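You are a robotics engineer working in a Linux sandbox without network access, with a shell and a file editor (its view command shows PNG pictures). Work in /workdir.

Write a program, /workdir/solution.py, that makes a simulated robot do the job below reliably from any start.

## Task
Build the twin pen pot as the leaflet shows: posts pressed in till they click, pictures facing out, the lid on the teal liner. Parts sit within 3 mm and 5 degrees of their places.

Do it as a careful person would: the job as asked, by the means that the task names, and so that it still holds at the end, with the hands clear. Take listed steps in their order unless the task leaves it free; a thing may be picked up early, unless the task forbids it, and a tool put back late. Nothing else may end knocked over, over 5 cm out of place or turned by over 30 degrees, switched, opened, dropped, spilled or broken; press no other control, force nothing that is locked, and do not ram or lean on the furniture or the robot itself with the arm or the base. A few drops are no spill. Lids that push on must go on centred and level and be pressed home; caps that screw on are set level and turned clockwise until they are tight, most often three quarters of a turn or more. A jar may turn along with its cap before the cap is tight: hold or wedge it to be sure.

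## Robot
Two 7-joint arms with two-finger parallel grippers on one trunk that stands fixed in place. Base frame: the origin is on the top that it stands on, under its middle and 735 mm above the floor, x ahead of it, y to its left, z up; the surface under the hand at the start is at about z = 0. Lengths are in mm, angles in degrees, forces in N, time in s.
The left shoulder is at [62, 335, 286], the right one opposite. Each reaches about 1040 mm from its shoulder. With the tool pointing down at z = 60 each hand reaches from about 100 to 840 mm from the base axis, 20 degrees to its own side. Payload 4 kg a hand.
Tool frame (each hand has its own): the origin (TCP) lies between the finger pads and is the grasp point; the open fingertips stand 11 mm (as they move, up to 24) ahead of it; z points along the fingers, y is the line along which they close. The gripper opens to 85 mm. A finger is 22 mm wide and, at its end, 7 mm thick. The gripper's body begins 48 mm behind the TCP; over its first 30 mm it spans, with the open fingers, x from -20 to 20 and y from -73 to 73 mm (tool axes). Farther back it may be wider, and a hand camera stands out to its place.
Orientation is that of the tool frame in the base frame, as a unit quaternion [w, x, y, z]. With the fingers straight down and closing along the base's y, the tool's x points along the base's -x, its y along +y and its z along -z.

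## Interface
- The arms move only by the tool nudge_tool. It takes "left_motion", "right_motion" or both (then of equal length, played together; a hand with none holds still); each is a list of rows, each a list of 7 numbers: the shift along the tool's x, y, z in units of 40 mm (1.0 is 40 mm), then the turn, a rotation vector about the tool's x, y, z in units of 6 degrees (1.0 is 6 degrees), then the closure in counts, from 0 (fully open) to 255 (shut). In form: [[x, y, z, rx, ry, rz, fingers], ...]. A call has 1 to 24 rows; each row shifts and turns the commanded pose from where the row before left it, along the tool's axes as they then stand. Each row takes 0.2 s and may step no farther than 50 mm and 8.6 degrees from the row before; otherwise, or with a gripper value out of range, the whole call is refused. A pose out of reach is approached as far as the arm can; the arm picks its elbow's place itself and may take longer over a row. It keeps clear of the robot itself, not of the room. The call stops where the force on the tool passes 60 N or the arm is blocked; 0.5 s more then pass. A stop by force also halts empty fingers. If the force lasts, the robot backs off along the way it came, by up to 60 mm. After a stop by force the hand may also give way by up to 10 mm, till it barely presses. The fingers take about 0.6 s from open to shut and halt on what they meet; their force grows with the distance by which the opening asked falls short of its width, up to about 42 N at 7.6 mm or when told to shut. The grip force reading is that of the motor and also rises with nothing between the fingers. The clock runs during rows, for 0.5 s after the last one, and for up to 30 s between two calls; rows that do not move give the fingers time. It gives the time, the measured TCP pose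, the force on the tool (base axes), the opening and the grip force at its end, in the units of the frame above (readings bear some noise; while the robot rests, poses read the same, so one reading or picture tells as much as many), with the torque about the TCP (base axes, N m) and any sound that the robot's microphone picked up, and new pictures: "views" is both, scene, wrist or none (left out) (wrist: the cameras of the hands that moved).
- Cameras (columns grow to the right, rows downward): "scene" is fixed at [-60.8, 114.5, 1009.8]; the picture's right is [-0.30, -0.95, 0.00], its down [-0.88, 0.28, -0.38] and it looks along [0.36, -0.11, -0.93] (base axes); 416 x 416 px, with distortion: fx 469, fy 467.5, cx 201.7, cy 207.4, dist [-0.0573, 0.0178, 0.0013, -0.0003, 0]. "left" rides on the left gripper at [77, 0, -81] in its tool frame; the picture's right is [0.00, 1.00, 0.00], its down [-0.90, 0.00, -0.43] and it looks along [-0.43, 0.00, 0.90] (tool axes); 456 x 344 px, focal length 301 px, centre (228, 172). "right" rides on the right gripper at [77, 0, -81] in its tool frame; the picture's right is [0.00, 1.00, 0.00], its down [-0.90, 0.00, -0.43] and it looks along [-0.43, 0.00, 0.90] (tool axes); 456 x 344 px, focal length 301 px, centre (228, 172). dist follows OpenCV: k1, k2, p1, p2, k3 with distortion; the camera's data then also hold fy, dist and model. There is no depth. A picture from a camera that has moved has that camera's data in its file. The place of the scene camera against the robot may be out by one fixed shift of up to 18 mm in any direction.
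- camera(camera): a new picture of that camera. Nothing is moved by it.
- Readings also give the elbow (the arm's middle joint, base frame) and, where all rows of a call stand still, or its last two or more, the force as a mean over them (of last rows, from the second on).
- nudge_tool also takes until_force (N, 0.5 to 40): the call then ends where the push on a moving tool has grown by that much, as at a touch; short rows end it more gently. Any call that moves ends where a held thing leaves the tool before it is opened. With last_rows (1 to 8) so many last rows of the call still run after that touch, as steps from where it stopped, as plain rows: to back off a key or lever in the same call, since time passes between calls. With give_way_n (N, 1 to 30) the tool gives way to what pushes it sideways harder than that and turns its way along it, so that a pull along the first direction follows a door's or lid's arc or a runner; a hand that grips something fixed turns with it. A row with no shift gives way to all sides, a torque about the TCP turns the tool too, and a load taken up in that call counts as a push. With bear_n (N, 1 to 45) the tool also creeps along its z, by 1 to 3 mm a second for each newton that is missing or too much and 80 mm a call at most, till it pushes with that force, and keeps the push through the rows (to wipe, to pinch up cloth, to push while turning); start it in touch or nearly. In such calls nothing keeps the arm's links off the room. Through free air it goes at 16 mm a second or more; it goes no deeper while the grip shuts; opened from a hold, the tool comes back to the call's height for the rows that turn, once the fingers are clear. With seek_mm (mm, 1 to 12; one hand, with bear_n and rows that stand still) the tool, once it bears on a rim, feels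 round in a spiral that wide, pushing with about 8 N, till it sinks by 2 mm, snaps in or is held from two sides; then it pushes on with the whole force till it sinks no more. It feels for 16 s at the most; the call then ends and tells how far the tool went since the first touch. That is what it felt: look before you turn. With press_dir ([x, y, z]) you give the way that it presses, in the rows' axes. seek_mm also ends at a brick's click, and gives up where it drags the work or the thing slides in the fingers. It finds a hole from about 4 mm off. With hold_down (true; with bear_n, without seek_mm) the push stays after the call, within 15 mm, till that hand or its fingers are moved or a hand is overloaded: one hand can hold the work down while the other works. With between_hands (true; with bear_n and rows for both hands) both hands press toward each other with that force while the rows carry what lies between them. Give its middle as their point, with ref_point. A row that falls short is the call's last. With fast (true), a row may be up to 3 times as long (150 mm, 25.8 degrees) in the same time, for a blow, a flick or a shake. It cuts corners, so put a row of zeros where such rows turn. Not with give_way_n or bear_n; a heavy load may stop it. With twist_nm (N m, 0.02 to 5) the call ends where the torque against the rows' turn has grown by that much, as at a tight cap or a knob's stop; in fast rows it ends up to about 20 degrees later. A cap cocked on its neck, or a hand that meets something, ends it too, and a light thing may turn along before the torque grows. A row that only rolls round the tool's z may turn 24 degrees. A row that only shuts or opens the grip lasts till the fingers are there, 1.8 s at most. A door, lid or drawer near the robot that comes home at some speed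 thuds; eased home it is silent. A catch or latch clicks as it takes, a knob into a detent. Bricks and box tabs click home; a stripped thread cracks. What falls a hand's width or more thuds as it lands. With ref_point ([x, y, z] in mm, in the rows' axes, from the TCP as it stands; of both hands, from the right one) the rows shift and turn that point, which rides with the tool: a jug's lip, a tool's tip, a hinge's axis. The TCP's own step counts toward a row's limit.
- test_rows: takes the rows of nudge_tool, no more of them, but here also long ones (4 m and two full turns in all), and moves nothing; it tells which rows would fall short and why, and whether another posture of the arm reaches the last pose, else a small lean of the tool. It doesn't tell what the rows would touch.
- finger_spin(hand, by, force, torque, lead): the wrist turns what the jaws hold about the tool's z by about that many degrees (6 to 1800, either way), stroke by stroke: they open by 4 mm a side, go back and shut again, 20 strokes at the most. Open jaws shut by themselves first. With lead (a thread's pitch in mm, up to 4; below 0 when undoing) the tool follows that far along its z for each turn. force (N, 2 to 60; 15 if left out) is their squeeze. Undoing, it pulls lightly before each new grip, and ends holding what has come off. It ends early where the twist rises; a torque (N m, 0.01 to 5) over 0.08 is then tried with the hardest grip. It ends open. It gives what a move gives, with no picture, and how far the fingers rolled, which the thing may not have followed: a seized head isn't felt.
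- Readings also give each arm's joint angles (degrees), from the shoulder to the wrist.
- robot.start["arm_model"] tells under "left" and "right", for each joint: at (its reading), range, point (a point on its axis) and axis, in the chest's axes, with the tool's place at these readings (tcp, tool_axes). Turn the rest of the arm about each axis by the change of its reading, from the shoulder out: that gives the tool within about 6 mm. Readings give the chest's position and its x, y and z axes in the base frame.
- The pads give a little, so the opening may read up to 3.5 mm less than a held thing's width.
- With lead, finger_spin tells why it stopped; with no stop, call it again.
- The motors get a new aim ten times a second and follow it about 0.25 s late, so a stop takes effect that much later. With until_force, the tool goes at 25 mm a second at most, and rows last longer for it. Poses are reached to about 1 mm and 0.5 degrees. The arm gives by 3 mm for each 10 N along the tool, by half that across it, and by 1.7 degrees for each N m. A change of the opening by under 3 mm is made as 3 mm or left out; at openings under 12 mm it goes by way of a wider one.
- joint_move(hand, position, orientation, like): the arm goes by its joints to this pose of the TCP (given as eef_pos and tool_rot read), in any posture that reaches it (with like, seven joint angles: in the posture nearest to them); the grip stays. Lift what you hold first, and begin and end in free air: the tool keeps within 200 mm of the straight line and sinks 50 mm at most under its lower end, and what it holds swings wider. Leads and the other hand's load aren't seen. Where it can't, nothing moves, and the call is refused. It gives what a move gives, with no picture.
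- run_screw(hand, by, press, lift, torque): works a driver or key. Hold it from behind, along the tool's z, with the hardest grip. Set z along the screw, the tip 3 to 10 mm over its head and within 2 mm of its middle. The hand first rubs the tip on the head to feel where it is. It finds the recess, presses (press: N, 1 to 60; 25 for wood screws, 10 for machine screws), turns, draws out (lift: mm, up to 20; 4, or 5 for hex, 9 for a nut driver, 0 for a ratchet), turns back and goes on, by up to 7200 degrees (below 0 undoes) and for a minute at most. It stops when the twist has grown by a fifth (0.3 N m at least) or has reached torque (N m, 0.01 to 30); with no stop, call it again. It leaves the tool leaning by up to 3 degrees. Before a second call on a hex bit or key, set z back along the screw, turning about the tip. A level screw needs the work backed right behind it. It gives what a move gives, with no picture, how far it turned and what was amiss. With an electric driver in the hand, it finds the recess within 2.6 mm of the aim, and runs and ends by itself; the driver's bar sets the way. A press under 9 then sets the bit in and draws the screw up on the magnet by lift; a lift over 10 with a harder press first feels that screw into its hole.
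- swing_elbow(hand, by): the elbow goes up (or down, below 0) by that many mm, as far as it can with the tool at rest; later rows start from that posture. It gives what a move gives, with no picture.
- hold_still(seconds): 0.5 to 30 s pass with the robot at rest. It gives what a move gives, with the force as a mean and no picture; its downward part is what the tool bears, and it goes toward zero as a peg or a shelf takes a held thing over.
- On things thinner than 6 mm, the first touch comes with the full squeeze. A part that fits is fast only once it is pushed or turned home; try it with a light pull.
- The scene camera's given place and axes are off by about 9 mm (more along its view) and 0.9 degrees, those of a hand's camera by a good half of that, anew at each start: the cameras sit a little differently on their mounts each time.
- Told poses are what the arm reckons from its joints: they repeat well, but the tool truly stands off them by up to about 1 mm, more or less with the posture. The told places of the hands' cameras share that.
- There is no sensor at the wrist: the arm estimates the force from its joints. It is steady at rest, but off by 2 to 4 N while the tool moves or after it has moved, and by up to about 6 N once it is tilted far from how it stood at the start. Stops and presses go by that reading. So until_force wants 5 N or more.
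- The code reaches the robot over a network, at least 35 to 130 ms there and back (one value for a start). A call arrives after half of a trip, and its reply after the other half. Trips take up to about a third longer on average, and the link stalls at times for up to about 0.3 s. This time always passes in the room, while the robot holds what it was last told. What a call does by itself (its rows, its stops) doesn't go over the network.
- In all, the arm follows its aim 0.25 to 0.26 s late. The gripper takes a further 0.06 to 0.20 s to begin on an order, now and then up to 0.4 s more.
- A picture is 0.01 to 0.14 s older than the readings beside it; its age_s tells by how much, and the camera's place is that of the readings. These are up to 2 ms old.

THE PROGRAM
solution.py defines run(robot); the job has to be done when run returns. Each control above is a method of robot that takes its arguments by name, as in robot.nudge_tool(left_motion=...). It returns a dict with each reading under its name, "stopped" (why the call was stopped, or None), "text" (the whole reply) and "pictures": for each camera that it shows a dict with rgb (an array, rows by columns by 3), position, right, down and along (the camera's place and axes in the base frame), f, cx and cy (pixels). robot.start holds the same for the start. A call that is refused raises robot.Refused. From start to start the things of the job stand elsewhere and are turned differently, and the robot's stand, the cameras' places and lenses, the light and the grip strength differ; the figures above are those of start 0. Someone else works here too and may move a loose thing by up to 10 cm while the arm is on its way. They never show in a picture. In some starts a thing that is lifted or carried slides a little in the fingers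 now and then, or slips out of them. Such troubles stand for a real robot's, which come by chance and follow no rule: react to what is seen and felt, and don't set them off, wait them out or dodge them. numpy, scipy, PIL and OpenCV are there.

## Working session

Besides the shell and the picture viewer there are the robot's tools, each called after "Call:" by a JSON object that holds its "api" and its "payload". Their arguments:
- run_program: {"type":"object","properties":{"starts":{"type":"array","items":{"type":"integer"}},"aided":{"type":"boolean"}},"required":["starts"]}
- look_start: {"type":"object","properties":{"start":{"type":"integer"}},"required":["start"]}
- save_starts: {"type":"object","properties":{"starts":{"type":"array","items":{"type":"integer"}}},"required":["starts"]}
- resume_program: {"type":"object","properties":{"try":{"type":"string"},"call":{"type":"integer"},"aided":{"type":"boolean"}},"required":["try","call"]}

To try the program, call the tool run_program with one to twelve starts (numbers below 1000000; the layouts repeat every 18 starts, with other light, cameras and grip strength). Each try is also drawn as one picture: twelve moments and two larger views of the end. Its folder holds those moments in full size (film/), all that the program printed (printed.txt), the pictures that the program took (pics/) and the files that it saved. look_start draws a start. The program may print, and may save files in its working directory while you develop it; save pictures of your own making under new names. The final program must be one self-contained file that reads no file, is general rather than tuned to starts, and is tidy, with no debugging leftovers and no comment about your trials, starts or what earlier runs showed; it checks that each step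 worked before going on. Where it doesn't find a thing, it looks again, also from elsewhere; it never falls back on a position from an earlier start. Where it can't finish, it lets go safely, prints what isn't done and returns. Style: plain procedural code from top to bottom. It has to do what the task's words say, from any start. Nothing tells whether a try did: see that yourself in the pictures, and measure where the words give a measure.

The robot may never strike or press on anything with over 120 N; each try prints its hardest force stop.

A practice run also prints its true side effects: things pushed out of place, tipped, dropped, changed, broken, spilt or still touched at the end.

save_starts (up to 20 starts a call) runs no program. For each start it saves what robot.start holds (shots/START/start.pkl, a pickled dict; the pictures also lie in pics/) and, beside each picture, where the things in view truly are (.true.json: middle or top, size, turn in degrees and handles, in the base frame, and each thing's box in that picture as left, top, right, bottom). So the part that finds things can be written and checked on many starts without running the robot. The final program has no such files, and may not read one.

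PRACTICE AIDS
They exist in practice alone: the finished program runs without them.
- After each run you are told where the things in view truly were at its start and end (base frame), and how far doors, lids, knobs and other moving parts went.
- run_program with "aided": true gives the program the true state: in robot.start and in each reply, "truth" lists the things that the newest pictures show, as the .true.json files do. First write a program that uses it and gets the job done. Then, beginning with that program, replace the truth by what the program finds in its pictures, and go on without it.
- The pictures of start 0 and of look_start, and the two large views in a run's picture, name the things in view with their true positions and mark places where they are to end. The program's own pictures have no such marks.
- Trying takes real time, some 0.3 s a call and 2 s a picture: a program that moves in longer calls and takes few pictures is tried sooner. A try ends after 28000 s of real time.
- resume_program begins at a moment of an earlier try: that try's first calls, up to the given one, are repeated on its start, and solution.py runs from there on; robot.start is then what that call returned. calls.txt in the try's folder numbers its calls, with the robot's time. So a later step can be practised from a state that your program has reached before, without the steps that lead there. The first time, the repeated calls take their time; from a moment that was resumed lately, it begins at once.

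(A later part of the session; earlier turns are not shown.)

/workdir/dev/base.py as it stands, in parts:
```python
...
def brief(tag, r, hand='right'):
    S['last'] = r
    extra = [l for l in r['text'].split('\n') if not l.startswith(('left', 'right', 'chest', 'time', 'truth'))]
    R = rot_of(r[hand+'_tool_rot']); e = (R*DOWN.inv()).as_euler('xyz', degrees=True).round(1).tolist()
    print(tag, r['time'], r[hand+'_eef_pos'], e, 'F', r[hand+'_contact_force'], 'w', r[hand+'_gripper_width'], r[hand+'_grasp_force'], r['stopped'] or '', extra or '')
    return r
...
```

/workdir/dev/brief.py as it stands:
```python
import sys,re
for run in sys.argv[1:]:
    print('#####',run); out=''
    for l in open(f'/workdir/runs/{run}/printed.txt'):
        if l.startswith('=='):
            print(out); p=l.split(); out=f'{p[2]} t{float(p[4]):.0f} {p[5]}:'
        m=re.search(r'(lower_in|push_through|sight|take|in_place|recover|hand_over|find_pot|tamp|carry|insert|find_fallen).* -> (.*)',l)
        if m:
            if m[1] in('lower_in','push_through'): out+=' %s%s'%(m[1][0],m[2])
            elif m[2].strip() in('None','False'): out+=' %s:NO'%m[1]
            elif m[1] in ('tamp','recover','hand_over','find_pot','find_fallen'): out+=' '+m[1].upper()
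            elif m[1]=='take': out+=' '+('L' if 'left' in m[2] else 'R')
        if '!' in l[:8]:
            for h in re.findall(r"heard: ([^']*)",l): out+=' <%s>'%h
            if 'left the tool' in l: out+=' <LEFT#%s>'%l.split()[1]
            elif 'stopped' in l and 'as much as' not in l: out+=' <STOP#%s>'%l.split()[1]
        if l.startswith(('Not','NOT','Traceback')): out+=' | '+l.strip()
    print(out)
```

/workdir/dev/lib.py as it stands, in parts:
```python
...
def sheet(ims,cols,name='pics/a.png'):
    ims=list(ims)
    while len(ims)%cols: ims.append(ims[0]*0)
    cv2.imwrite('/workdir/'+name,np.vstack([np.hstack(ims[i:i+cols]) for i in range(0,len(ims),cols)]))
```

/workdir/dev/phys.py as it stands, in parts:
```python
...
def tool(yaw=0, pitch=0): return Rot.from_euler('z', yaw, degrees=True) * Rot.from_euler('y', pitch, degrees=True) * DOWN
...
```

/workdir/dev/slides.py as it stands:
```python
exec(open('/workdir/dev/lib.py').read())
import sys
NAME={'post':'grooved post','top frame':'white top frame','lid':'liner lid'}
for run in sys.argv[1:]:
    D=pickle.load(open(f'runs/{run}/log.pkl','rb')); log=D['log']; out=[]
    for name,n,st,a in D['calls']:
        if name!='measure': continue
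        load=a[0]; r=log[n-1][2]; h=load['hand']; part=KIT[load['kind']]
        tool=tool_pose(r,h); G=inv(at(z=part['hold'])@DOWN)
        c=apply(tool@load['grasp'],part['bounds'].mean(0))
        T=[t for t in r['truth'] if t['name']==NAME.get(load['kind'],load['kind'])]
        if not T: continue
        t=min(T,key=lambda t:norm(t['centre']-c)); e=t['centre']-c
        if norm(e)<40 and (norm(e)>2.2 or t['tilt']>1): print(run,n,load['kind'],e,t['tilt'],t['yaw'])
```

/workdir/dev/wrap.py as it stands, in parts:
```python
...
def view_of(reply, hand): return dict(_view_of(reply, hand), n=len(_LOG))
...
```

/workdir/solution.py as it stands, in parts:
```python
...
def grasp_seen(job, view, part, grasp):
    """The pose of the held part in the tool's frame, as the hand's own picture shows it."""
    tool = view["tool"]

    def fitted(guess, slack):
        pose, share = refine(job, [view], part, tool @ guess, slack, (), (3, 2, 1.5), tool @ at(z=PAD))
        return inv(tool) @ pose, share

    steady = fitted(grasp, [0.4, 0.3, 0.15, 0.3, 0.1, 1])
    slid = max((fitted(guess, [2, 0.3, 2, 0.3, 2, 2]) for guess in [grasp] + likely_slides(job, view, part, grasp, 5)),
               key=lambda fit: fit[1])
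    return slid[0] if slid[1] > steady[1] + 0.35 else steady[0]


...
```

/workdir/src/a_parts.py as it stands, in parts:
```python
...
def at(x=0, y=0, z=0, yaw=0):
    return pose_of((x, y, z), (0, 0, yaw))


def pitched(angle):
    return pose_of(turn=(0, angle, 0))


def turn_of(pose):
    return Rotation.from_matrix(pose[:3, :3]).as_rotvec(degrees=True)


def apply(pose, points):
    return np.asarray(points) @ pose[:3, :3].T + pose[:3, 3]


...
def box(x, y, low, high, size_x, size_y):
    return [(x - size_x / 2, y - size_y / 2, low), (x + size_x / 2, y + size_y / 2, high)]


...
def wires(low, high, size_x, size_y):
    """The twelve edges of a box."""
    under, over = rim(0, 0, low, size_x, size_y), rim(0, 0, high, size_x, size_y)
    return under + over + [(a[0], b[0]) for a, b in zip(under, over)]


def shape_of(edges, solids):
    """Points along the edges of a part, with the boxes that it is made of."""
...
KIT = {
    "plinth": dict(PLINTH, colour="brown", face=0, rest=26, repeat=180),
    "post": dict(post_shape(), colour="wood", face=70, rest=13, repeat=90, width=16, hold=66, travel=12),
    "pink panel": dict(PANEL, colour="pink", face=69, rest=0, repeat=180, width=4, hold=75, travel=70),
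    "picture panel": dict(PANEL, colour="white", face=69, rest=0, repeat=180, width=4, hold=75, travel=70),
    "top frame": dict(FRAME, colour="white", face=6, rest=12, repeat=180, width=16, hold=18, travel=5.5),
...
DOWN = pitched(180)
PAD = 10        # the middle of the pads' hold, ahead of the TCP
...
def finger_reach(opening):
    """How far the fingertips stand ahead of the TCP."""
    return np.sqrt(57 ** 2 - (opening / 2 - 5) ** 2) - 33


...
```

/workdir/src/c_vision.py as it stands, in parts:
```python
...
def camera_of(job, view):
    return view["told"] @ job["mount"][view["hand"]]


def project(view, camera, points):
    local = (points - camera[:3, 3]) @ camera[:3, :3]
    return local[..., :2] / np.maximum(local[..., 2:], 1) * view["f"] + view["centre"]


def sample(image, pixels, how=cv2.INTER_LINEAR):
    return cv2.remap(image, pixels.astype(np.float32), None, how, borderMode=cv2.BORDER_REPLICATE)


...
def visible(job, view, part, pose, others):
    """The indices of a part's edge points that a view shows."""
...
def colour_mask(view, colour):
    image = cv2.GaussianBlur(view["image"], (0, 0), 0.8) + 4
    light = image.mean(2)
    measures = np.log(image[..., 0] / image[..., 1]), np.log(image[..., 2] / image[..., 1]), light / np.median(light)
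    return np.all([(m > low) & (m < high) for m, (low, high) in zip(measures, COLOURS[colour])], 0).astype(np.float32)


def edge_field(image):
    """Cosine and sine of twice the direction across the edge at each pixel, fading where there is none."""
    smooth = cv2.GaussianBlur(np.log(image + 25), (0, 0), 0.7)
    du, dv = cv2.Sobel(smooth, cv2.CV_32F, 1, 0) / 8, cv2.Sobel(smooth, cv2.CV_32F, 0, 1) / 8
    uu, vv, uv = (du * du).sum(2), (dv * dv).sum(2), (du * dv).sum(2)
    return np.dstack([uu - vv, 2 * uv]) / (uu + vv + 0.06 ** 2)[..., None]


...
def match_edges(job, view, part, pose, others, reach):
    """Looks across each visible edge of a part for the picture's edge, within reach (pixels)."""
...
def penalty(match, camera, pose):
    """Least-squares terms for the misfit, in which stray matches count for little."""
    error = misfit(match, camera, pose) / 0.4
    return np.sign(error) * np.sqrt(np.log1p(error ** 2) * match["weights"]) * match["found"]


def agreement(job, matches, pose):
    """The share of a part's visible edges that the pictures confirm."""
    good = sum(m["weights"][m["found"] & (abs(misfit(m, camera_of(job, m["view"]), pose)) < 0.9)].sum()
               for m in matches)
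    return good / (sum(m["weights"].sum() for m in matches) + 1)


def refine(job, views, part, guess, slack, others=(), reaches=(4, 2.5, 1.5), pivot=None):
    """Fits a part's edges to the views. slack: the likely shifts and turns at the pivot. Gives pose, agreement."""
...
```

```bash
cd /workdir
cat > dev/hands.py <<'E'
exec(open('/workdir/dev/lib.py').read())
def samples(runs):
    for run in runs:
        D=pickle.load(open(f'/workdir/runs/{run}/log.pkl','rb')); log=D['log']; k=0
        for name,n,st,a in D['calls']:
            if name=='fit_part': k=0
            if name!='measure': continue
            k+=1
            if k>2: continue
            load=a[0]; yield run,n,k,st,view_of(log[n-1][2],load['hand']),load
RUNS=['012_start%d'%i for i in (2,3,4,5,6,7)]
E
cat > /tmp/a.py <<'E'
exec(open('/workdir/dev/hands.py').read())
R={}
for run,n,k,job,v,load in samples(RUNS):
    if run.endswith('7') and n>135: continue
    part=KIT[load['kind']]; tool=v['tool']; G=load['grasp']
    s,_=refine(job,[v],part,tool@G,[0.4,0.3,0.15,0.3,0.1,1],(),(3,2,1.5),tool@at(z=PAD))
    f,sh=refine(job,[v],part,s,[2,0.3,4,0.3,2,2],(),(2,1.5),tool@at(z=PAD))
    b=np.array([0,0,part['bounds'][0,2]])
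    e=apply(inv(tool)@f,b)-apply(inv(tool)@s,b)
    keep=abs(part['ways']@G[1,:3])>.7
    cross=dict(part,**{q:part[q][keep] for q in('points','ways','weights')})
    cs=agreement(job,[match_edges(job,v,cross,s,(),1.5)],s)
    R.setdefault((load['kind'],run),[]).append(np.r_[e[0],e[2],turn_of(inv(tool)@f@inv(s)@tool)[1],cs,(apply(inv(tool)@s,b)-apply(G,b))[0]])
for k in sorted(R):
    a=np.array(R[k]); print(k[0][:8],k[1][-1],len(a),'mean',a.mean(0),'sd',a.std(0)[:3],'mincs %.2f'%a[:,3].min())
E
python3 /tmp/a.py
```

```text
lid 2 2 mean [ 0.08 -0.51 -0.68  0.58  0.38] sd [0.08 0.13 0.51] mincs 0.54
lid 3 2 mean [ 0.07 -0.36 -0.37  0.87  0.07] sd [0.05 0.02 0.18] mincs 0.81
lid 5 2 mean [ 0.13 -0.23  0.05  0.93  0.23] sd [0.04 0.11 0.06] mincs 0.92
lid 6 2 mean [ 0.4  -0.84 -0.14  0.9   0.04] sd [0.22 0.23 0.21] mincs 0.88
picture  2 8 mean [-0.1   0.09 -0.03  0.76  0.06] sd [0.45 0.39 0.22] mincs 0.60
picture  3 8 mean [-0.21  0.3  -0.01  0.8  -0.2 ] sd [0.21 0.42 0.12] mincs 0.60
picture  5 8 mean [-0.49  0.25 -0.25  0.86  0.17] sd [0.21 0.6  0.14] mincs 0.60
picture  6 8 mean [-0.02 -0.09 -0.08  0.82  0.2 ] sd [0.13 0.23 0.07] mincs 0.67
pink pan 2 6 mean [ 0.14 -0.15  0.01  0.87  0.13] sd [0.65 0.4  0.34] mincs 0.70
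pink pan 3 6 mean [ 0.08 -0.41 -0.16  0.73 -0.03] sd [0.21 0.35 0.15] mincs 0.40
pink pan 4 2 mean [-0.09 -0.16 -0.31  0.9  -0.06] sd [0.   0.05 0.  ] mincs 0.90
pink pan 5 6 mean [-0.51  0.43 -0.17  0.7   0.12] sd [0.89 0.6  0.33] mincs 0.60
pink pan 6 6 mean [-0.26  0.14 -0.14  0.84 -0.3 ] sd [0.26 0.23 0.1 ] mincs 0.56
pink pan 7 4 mean [ 0.04 -0.15 -0.03  0.88 -0.14] sd [0.1  0.17 0.05] mincs 0.80
post 2 12 mean [-0.43  1.22  0.54  0.83 -0.12] sd [0.29 0.36 0.25] mincs 0.65
post 3 12 mean [-0.42  0.99  0.41  0.9  -0.12] sd [0.27 0.58 0.33] mincs 0.79
post 4 12 mean [-0.27  0.8   0.41  0.9  -0.14] sd [0.21 0.37 0.17] mincs 0.79
post 5 12 mean [-0.23  0.58  0.27  0.9  -0.15] sd [0.16 0.16 0.12] mincs 0.80
post 6 12 mean [-0.25  0.71  0.33  0.91 -0.16] sd [0.24 0.34 0.12] mincs 0.81
post 7 12 mean [-0.31  0.66  0.25  0.9  -0.08] sd [0.17 0.29 0.17] mincs 0.80
red line 2 2 mean [-0.44  0.22 -0.22  0.86 -0.05] sd [0.33 0.16 0.16] mincs 0.81
red line 3 2 mean [-0.15 -0.02 -0.15  0.9  -0.29] sd [0.05 0.02 0.03] mincs 0.88
red line 5 2 mean [-0.11 -0.1  -0.2   0.97 -0.38] sd [0.1  0.08 0.03] mincs 0.97
red line 6 2 mean [-0.21  0.14 -0.09  0.97 -0.23] sd [0.07 0.01 0.07] mincs 0.97
teal lin 2 2 mean [-0.19  0.31 -0.    0.87  0.08] sd [0.07 0.09 0.02] mincs 0.86
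teal lin 3 2 mean [-0.09  0.03 -0.06  0.89  0.04] sd [0.03 0.11 0.03] mincs 0.87
teal lin 5 2 mean [-0.02 -0.05 -0.04  0.87  0.23] sd [0.05 0.19 0.05] mincs 0.86
teal lin 6 2 mean [-0.12  0.15 -0.02  0.96 -0.22] sd [0.09 0.03 0.06] mincs 0.94
top fram 2 2 mean [-0.05 -0.17 -0.37  0.91  0.1 ] sd [0.02 0.08 0.16] mincs 0.90
top fram 3 2 mean [ 0.    0.01  0.05  0.94 -0.2 ] sd [0.01 0.01 0.  ] mincs 0.93
top fram 5 2 mean [-0.01 -0.02 -0.07  0.98  0.06] sd [0.   0.02 0.04] mincs 0.98
top fram 6 2 mean [-0.01 -0.04 -0.09  0.96 -0.03] sd [0.01 0.   0.03] mincs 0.96
```

```bash
cd /workdir && cat > src/d_hand.py <<'E'


def cross_edges(part, grasp):
    """The part with only the edges that run from finger to finger: they show how far it has slid."""
    keep = abs(part["ways"] @ grasp[1, :3]) > 0.7
    return dict(part, **{key: part[key][keep] for key in ("points", "ways", "weights")})


def oddness(x, z, tilt):
    """How unlikely a slide in the fingers is: things slide mostly along them, and outward."""
    return 0.05 * (np.hypot(x / 1.5, tilt / 2.5) + np.maximum(-z, 0) / 4)


def likely_slide(job, view, part, grasp, depth):
    """The grasp, slid by about that depth, whose cross edges lie best on the picture's."""
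    edges = cross_edges(part, grasp)
    keep = visible(job, view, edges, view["tool"] @ at(z=depth) @ grasp, ())
    keep = keep[::len(keep) // 60 + 1]
    if not len(keep):
        return grasp
    points = apply(at(z=-PAD) @ grasp, edges["points"][keep])
    camera = inv(view["tool"]) @ camera_of(job, view)
    field = -edge_field(view["image"])[..., 0] * cv2.dilate(colour_mask(view, part["colour"]), np.ones((7, 7))).clip(0.7)
    tilts = np.arange(-16, 16.1, 0.5)
    offsets = np.stack(np.meshgrid(np.arange(-6, 6.1, 0.5), [0], np.arange(-3, 3.1, 0.5) + depth), -1).reshape(-1, 3)
    score = np.array([sample(field, project(view, camera, apply(at(z=PAD) @ pitched(tilt), points) + offsets[:, None]))
                      @ edges["weights"][keep] / edges["weights"][keep].sum()
                      - oddness(offsets[:, 0], offsets[:, 2], tilt) for tilt in tilts])
    i, j = np.unravel_index(score.argmax(), score.shape)
    return at(*offsets[j]) @ at(z=PAD) @ pitched(tilts[i]) @ at(z=-PAD) @ grasp


def grasp_seen(job, view, part, grasp):
    """The pose of the held part in the tool's frame, as the hand's own picture shows it."""
    tool = view["tool"]

    def fitted(guess, slack, bonus=0):
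        pose, share = refine(job, [view], part, tool @ guess, slack, (), (3, 2, 1.5), tool @ at(z=PAD))
        across = agreement(job, [match_edges(job, view, cross_edges(part, grasp), pose, (), 1.5)], pose)
        slide = inv(tool @ at(z=PAD)) @ pose @ inv(grasp) @ at(z=PAD)
        return share + across + bonus - oddness(slide[0, 3], slide[2, 3], turn_of(slide)[1]), inv(tool) @ pose

    overlap = finger_reach(part["width"]) - apply(grasp, part["bounds"])[:, 2].min()
    steady = fitted(grasp, [0.4, 0.3, 0.15, 0.3, 0.1, 1], 0.25)
    slid = [fitted(likely_slide(job, view, part, steady[1], depth), [0.8, 0.3, 2, 0.3, 0.6, 1])
            for depth in np.arange(-3, overlap, 5)]
    return max([steady] + slid, key=lambda fit: fit[0])[1]
E
cat > dev/t_slide.py <<'E'
exec(open('/workdir/dev/hands.py').read())
import sys
rng=np.random.default_rng(0); R={}; t0=time.time(); N=0
for run,n,k,job,v,load in samples(sys.argv[1:]):
    part=KIT[load['kind']]; tool=v['tool']; G=load['grasp']; b=np.array([0,0,part['bounds'][0,2]])
    if run=='012_start7' and n>135: print('real',fmt(DOWN@grasp_seen(job,v,part,G))); continue
    s=inv(tool)@refine(job,[v],part,tool@G,[0.4,0.3,0.15,0.3,0.1,1],(),(3,2,1.5),tool@at(z=PAD))[0]
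    for mode in (0,1):
        S=at() if mode==0 else at(rng.normal()*1,0,PAD-rng.uniform(2,12))@pitched(rng.normal()*1.5)@at(z=-PAD)
        g=grasp_seen(job,v,part,S@G); e=apply(g,b)-apply(s,b); N+=1
        R.setdefault((load['kind'],mode),[]).append(abs(e))
        if abs(e[0])>1.2 or abs(e[2])>2: print(run,n,k,load['kind'],mode,e,'%.1f'%turn_of(g@inv(s))[1],'given',S[:3,3],'%.1f'%turn_of(S)[1])
for k in sorted(R):
    a=np.array(R[k]); print(k,len(a),np.median(a,0),np.percentile(a,90,axis=0))
print((time.time()-t0)/N)
E
python3 dev/t_slide.py 012_start{2,3,4} > /tmp/o1 & python3 dev/t_slide.py 012_start{5,6,7} > /tmp/o2; wait; cat /tmp/o1 /tmp/o2
```

```text
012_start2 109 1 pink panel 1 [-0.71  0.2   2.21] 0.1 given [ -0.86   0.   -10.89] 1.2
012_start2 111 2 pink panel 1 [ 9.12 -0.29  5.52] 8.2 given [ 1.1   0.   -7.71] 2.3
012_start2 139 2 pink panel 1 [ 1.56 -0.03 -0.88] 0.8 given [ -1.38   0.   -10.76] 1.0
012_start2 152 1 picture panel 1 [-0.17  0.03 -3.48] 0.8 given [-1.4  0.  -3.5] 0.6
012_start2 183 1 picture panel 1 [ 8.14 -0.03  1.56] 6.2 given [  1.42   0.   -11.42] 1.0
012_start2 185 2 picture panel 1 [-0.6   0.09  4.99] 1.3 given [-2.38  0.   -8.29] 1.0
012_start2 200 1 picture panel 1 [  4.39  -0.34 -11.49] 2.7 given [  0.53   0.   -11.53] 2.7
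012_start3 51 1 post 1 [-0.91 -0.1   2.  ] 0.7 given [ 0.32  0.   -2.65] 2.1
012_start3 66 2 post 1 [-0.92 -0.16  2.17] 0.9 given [ -1.23   0.   -10.88] -1.2
012_start3 111 2 pink panel 1 [  0.56  -0.21 -11.14] 0.6 given [  0.32   0.   -11.1 ] 0.6
012_start3 125 1 pink panel 1 [-0.96  0.03  2.34] -0.7 given [ 0.82  0.   -6.14] -2.9
012_start3 127 2 pink panel 0 [ 1.94 -0.11  0.65] 0.6 given [0. 0. 0.] 0.0
012_start3 127 2 pink panel 1 [-0.99 -0.05  2.41] -0.6 given [-0.39  0.   -5.65] 1.6
012_start3 157 1 picture panel 1 [ 2.19  0.1  -6.15] -0.1 given [ 0.61  0.   -5.8 ] -1.8
012_start3 172 1 picture panel 1 [ 1.4  -0.01 -4.37] -0.9 given [-1.01  0.   -4.69] 2.7
012_start3 207 2 picture panel 0 [ 2.09 -0.09 -0.66] 1.1 given [0. 0. 0.] 0.0
012_start3 207 2 picture panel 1 [ 2.11 -0.06 -0.67] 1.1 given [ 1.09  0.   -4.47] -0.4
012_start3 270 2 lid 1 [-4.93 -1.17  6.15] -7.2 given [-0.8   0.   -8.02] 1.1
('lid', 0) 4 [0. 0. 0.] [0. 0. 0.]
('lid', 1) 4 [0.51 0.2  0.76] [3.66 0.88 4.55]
('picture panel', 0) 16 [0. 0. 0.] [0.73 0.05 0.51]
('picture panel', 1) 16 [0.33 0.05 0.86] [3.29 0.1  5.57]
('pink panel', 0) 14 [0. 0. 0.] [0.36 0.   0.45]
('pink panel', 1) 14 [0.47 0.05 0.64] [1.39 0.21 4.59]
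('post', 0) 36 [0. 0. 0.] [0. 0. 0.]
('post', 1) 36 [0.27 0.06 0.74] [0.78 0.16 1.6 ]
('red liner', 0) 4 [0. 0. 0.] [0. 0. 0.]
('red liner', 1) 4 [0.32 0.04 0.09] [0.68 0.11 0.37]
('teal liner', 0) 4 [0. 0. 0.] [0. 0. 0.]
('teal liner', 1) 4 [0.15 0.03 0.24] [0.24 0.04 0.39]
('top frame', 0) 4 [0. 0. 0.] [0. 0. 0.]
('top frame', 1) 4 [0.06 0.01 0.13] [0.11 0.03 0.3 ]
0.5165500655406858
012_start5 66 2 post 1 [ 2.3   0.04 -1.01] 0.9 given [ 1.27  0.   -8.71] 0.5
012_start5 106 1 pink panel 0 [-1.24 -0.02  0.93] -0.4 given [0. 0. 0.] 0.0
012_start5 106 1 pink panel 1 [-1.31 -0.02  1.07] -0.4 given [ -0.86   0.   -10.89] 1.2
012_start5 108 2 pink panel 1 [ 13.86  -0.18 -11.72] 12.0 given [ 1.1   0.   -7.71] 2.3
012_start5 121 1 pink panel 1 [ 0.34  0.38 -3.65] -1.3 given [ 1.28  0.   -5.38] 0.4
012_start5 123 2 pink panel 0 [-1.26  0.11  0.8 ] -0.5 given [0. 0. 0.] 0.0
012_start5 123 2 pink panel 1 [ 2.85 -0.08 -1.65] 1.3 given [-0.83  0.   -4.26] 2.9
012_start5 138 2 pink panel 1 [-4.47  0.27  2.84] -1.8 given [ -1.38   0.   -10.76] 1.0
012_start6 97 1 post 1 [-0.92 -0.04  2.  ] 0.7 given [  0.36   0.   -10.18] -0.0
012_start6 111 1 pink panel 1 [-2.15  0.18  7.78] 1.2 given [ -2.45   0.   -10.48] 0.5
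012_start6 154 1 picture panel 1 [ 1.55  0.04 -5.55] -1.1 given [ 0.61  0.   -5.8 ] -1.8
012_start6 156 2 picture panel 1 [ 3.78  0.28 -6.32] 10.4 given [ -2.32   0.   -11.76] -0.4
012_start7 113 2 pink panel 1 [ 2.5  -0.03 -1.55] 1.2 given [ -0.22   0.   -11.14] -0.7
012_start7 127 2 pink panel 1 [ 2.91 -0.12 -1.79] 1.4 given [ 2.87  0.   -9.81] -1.8
real [-0.57 0.09 -89.55 | -0.1 0.6 0.6]
real [-1.75 -0.49 -88.39 | -0.3 1.3 0.2]
('lid', 0) 4 [0. 0. 0.] [0. 0. 0.]
('lid', 1) 4 [0.44 0.13 0.72] [0.67 0.63 1.11]
('picture panel', 0) 16 [0. 0. 0.] [0.04 0.02 0.25]
('picture panel', 1) 16 [0.4  0.05 0.55] [1.19 0.47 3.64]
('pink panel', 0) 16 [0. 0. 0.] [1.16 0.09 0.83]
('pink panel', 1) 16 [0.83 0.09 0.93] [3.69 0.32 5.71]
('post', 0) 36 [0. 0. 0.] [0. 0. 0.]
('post', 1) 36 [0.26 0.03 0.73] [0.71 0.09 1.47]
('red liner', 0) 4 [0. 0. 0.] [0. 0. 0.]
('red liner', 1) 4 [0.16 0.03 0.16] [0.25 0.06 0.17]
('teal liner', 0) 4 [0. 0. 0.] [0. 0. 0.]
('teal liner', 1) 4 [0.06 0.04 0.2 ] [0.16 0.09 0.26]
('top frame', 0) 4 [0. 0. 0.] [0. 0. 0.]
('top frame', 1) 4 [0.02 0.   0.04] [0.02 0.01 0.05]
0.5112711531775338
```

```bash
cd /workdir && cat > /tmp/a.py <<'E'
exec(open('/workdir/dev/lib.py').read())
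ims=[]
for s in (2,3,5,6):
    D=pickle.load(open(f'runs/012_start{s}/log.pkl','rb')); log=D['log']
    P=[i for i,(n,k,r) in enumerate(log) if r.get('pictures')]
    r=log[P[-1]][2]; print(s,[(t['name'],t['size'],t['foot_top_z'],t['tilt']) for t in r['truth'] if 'lid' in t['name'] or 'teal' in t['name']],[ (log[i][2]['left_eef_pos'][2],log[i][2]['left_contact_force'][2],log[i][2]['left_gripper_width']) for i in range(P[-1]-4,P[-1])])
    print([ (round(log[i][2]['left_eef_pos'][2]),log[i][2]['left_contact_force'][2]) for i in range(P[-1]-40,P[-1]-10) if 'until_force' in log[i][1]])
    if s==3:
        for i in P[-4:]: ims.append(view_of(log[i][2],'left')['image'][40:290,100:356,::-1].astype(np.uint8))
sheet([cv2.resize(i,None,fx=1.35,fy=1.35) for i in ims],4)
E
python3 /tmp/a.py; grep -A14 "== call 258" runs/012_start2/printed.txt | grep -v refine| cut -c1-160; grep -E "calibrate|refine" runs/012_start2/printed.txt | head -14 | cut -c1-120;  grep -E "calibrate|refine" runs/012_start6/printed.txt | head -14 | cut -c1-120
```

```text
2 [('teal liner', [46.0, 46.0, 88.0], [35.0, 123.0], 0), ('liner lid', [46.0, 46.0, 24.0], [116.0, 141.0], 0)] [(152.2, 4.2, 13.6), (152.3, 2.0, 13.6), (152.3, 1.7, 13.6), (152.2, 1.3, 25.3)]
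[(207, 0.8), (139, 0.3), (138, 8.1), (134, 34.1), (133, 3.0), (108, 1.0), (206, 1.5), (138, 1.6), (137, 9.4), (133, 38.0), (133, 4.6)]
3 [('teal liner', [46.0, 46.0, 88.0], [35.0, 123.0], 0), ('liner lid', [46.0, 46.0, 24.0], [116.0, 141.0], 0)] [(151.7, 2.0, 13.6), (151.6, 1.2, 13.6), (151.6, 0.8, 13.6), (151.6, 0.4, 25.2)]
[(206, 1.0), (138, 0.5), (137, 7.2), (133, 31.7), (133, 1.7), (108, 2.0), (207, 1.6), (138, 1.3), (138, 9.2), (134, 37.7), (133, 2.2), (44, 1.4)]
5 [('teal liner', [46.0, 46.0, 88.0], [35.0, 123.0], 0), ('liner lid', [46.0, 46.0, 24.0], [116.0, 141.0], 0)] [(152.7, 2.8, 13.6), (152.6, 3.0, 13.6), (152.6, 2.9, 13.6), (152.6, 2.6, 25.2)]
[(206, 1.3), (138, 0.7), (136, 8.2), (133, 34.4), (133, 2.6), (108, 2.0), (206, 2.3), (138, 0.3), (137, 9.0), (133, 35.9), (133, 2.4)]
6 [('teal liner', [46.0, 46.0, 88.0], [35.0, 123.0], 0), ('liner lid', [46.0, 46.0, 24.0], [116.0, 141.0], 0)] [(151.1, 2.5, 13.6), (151.1, 2.0, 13.6), (151.1, 1.9, 13.6), (151.0, 1.5, 26.0)]
[(207, 1.0), (138, 4.1), (136, 10.1), (134, 1.6), (134, 1.5), (108, 1.4), (206, 1.6), (138, 1.2), (137, 9.4), (133, 36.7), (133, 1.7)]
== call 258 t 671.1 lid [0.00 -32.00 88.00|0.0 0.0 0.0]
  #258 plan_grasp -> <lid left G[-0.00 0.00 -29.00|0.0 0.0 0.0]>
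  #259 sight v259 lid -> [255.23 -261.86 15.93|0.0 -0.0 0.3]
  #259 plan_grasp -> <lid left G[-0.00 0.00 -29.00|0.0 0.0 0.0]>
 #262 take lid -> <lid left G[0.03 0.00 -29.27|0.0 -0.2 0.0]>
#5 refine (v5) brown -> ([381.82 -170.97 36.91|-2.3 3.5 91.2],0.54)
#5 refine (v4) brown -> ([416.74 -206.88 43.35|0.3 1.9 -0.3],0.50)
#5 refine (v3) brown -> ([389.14 -256.40 14.70|1.4 -0.6 90.6],0.57)
#8 refine (v8) brown -> ([412.33 -200.23 44.37|-0.1 0.0 0.7],0.55)
#8 refine (v7) brown -> ([411.18 -205.94 42.98|-1.5 -0.1 2.3],0.56)
#8 refine (v6) brown -> ([387.62 -256.72 14.28|-0.4 -1.1 90.6],0.62)
#11 refine (v11) brown -> ([308.93 104.05 38.75|0.2 0.4 0.6],0.95)
 #12 refine (v12) brown -> ([306.04 104.32 36.35|-0.3 0.3 0.5],0.98)
 #13 refine (v13) brown -> ([312.49 102.87 39.63|-0.1 0.1 0.6],0.99)
 #14 refine (v14) brown -> ([317.32 96.82 36.00|0.3 0.3 0.4],0.98)
 #15 refine (v15) brown -> ([311.48 91.93 39.61|0.3 0.1 0.6],0.99)
#15 calibrate right -> True
#19 refine (v19) brown -> ([315.71 100.60 29.91|0.4 0.0 -0.0],0.97)
 #20 refine (v20) brown -> ([317.13 98.24 31.53|0.1 -0.3 -0.1],0.94)
#5 refine (v5) brown -> ([382.52 -169.68 40.69|-0.8 5.3 90.9],0.54)
#5 refine (v4) brown -> ([416.77 -204.77 45.64|0.3 0.9 -1.0],0.39)
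#5 refine (v3) brown -> ([390.28 -254.97 18.29|0.9 -0.2 90.9],0.65)
 #6 refine (v6) brown -> ([382.98 -241.12 32.47|0.1 -2.6 90.6],0.28)
#6 calibrate right -> False
#9 refine (v9) brown -> ([411.90 -196.82 49.84|1.5 -0.3 0.6],0.49)
#9 refine (v8) brown -> ([344.89 -205.19 44.05|-1.5 0.6 -0.2],0.44)
#9 refine (v7) brown -> ([396.97 -256.45 24.77|-0.3 0.3 89.9],0.50)
#12 refine (v12) brown -> ([309.54 105.50 43.91|0.5 0.3 0.6],0.93)
 #13 refine (v13) brown -> ([305.63 106.00 40.33|0.3 0.6 0.5],0.99)
 #14 refine (v14) brown -> ([313.09 102.94 43.75|0.4 -0.2 0.5],0.99)
 #15 refine (v15) brown -> ([318.29 96.57 40.08|0.2 -0.3 0.5],0.98)
 #16 refine (v16) brown -> ([309.67 92.40 43.55|-0.3 -0.0 0.5],0.99)
#16 calibrate right -> True
```

View /workdir/pics/a.png

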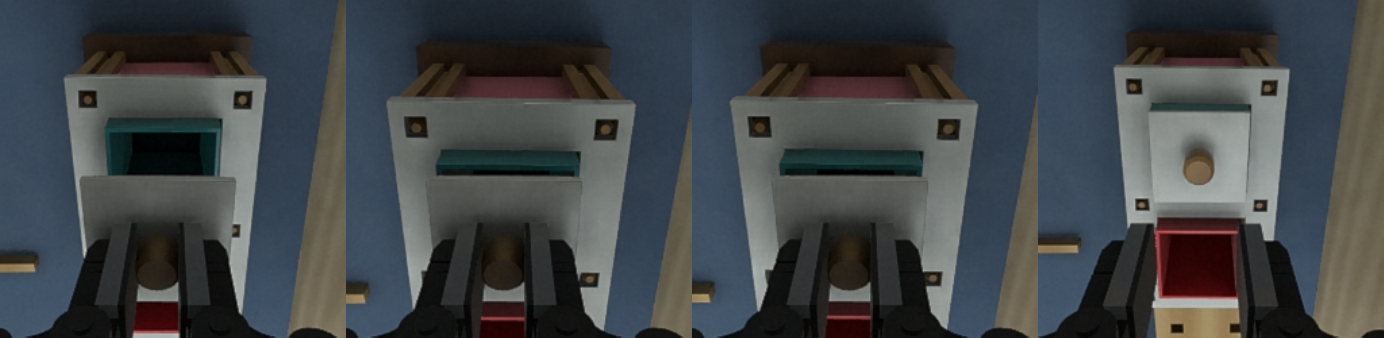

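```bash
cd /workdir && cat > /tmp/a.py <<'E'
exec(open('/workdir/dev/lib.py').read())
D=pickle.load(open('runs/012_start3/log.pkl','rb')); log=D['log']; job=D['job']
def fitbox(c,guess,n0,n1):
    V=[]
    for i,(n,k,r) in enumerate(log):
        for h in r.get('pictures',{}):
            v=view_of(r,h); cam=camera_of(job,v); u=project(v,cam,np.array([c]))[0]
            if n0<i<n1 and 60<u[0]<400 and 20<u[1]<200: V.append(v)
    V=V[::len(V)//10+1]
    x=np.array(guess,float)
    for reach in (8,5,3,1.5):
        sh=shape_of(wires(0,x[4]-9,x[2],x[3]),[box(0,0,0,x[4]-9,x[2],x[3])]); x0=x.copy()
        M=[match_edges(job,v,sh,at(x[0],x[1],9),(),reach) for v in V]
        def err(y):
            T=at(y[0],y[1],9)@np.diag([y[2]/x0[2],y[3]/x0[3],(y[4]-9)/(x0[4]-9),1])
            return np.concatenate([penalty(m,camera_of(job,m['view']),T) for m in M])
        x=least_squares(err,x).x
    print(len(V),x)
fitbox((307,280,22),(307.5,280,95,144,22),0,300)
fitbox((385,-262,22),(385,-262,156,75,22),0,300)
fitbox((355,-170,22),(355,-170,216,75,22),0,300)
ims=[]
for s,i in ((2,5),(6,5),(3,None)):
    log=pickle.load(open(f'runs/012_start{s}/log.pkl','rb'))['log']
    if i is None:
        for j,(n,k,r) in enumerate(log):
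            if j>222 and 'left' in r.get('pictures',{}):
                v=view_of(r,'left'); u=project(v,camera_of(job,v),np.array([[435,255,20.]]))[0]
                if 0<u[0]<456 and 0<u[1]<344: i=j+1; print(i,u)
    p=log[i-1][2]['pictures']; ims.append(list(p.values())[0]['rgb'][:,:,::-1])
sheet(ims,3)
E
python3 /tmp/a.py
```

```text
8 [308.46 279.18  94.56 131.43  22.43]
5 [ 385.43 -262.8   155.97   76.08   20.65]
9 [ 355.63 -170.7   215.68   75.99   20.77]
229 [219.89 324.59]
234 [123.07 259.62]
236 [117.92 270.88]
245 [118.61 279.69]
246 [221.89 257.3 ]
251 [120.14 211.41]
253 [115.5  226.65]
262 [109.99 233.34]
268 [116.36 283.25]
270 [103.75 308.18]
271 [103.23 307.72]
276 [119.65 267.43]
```

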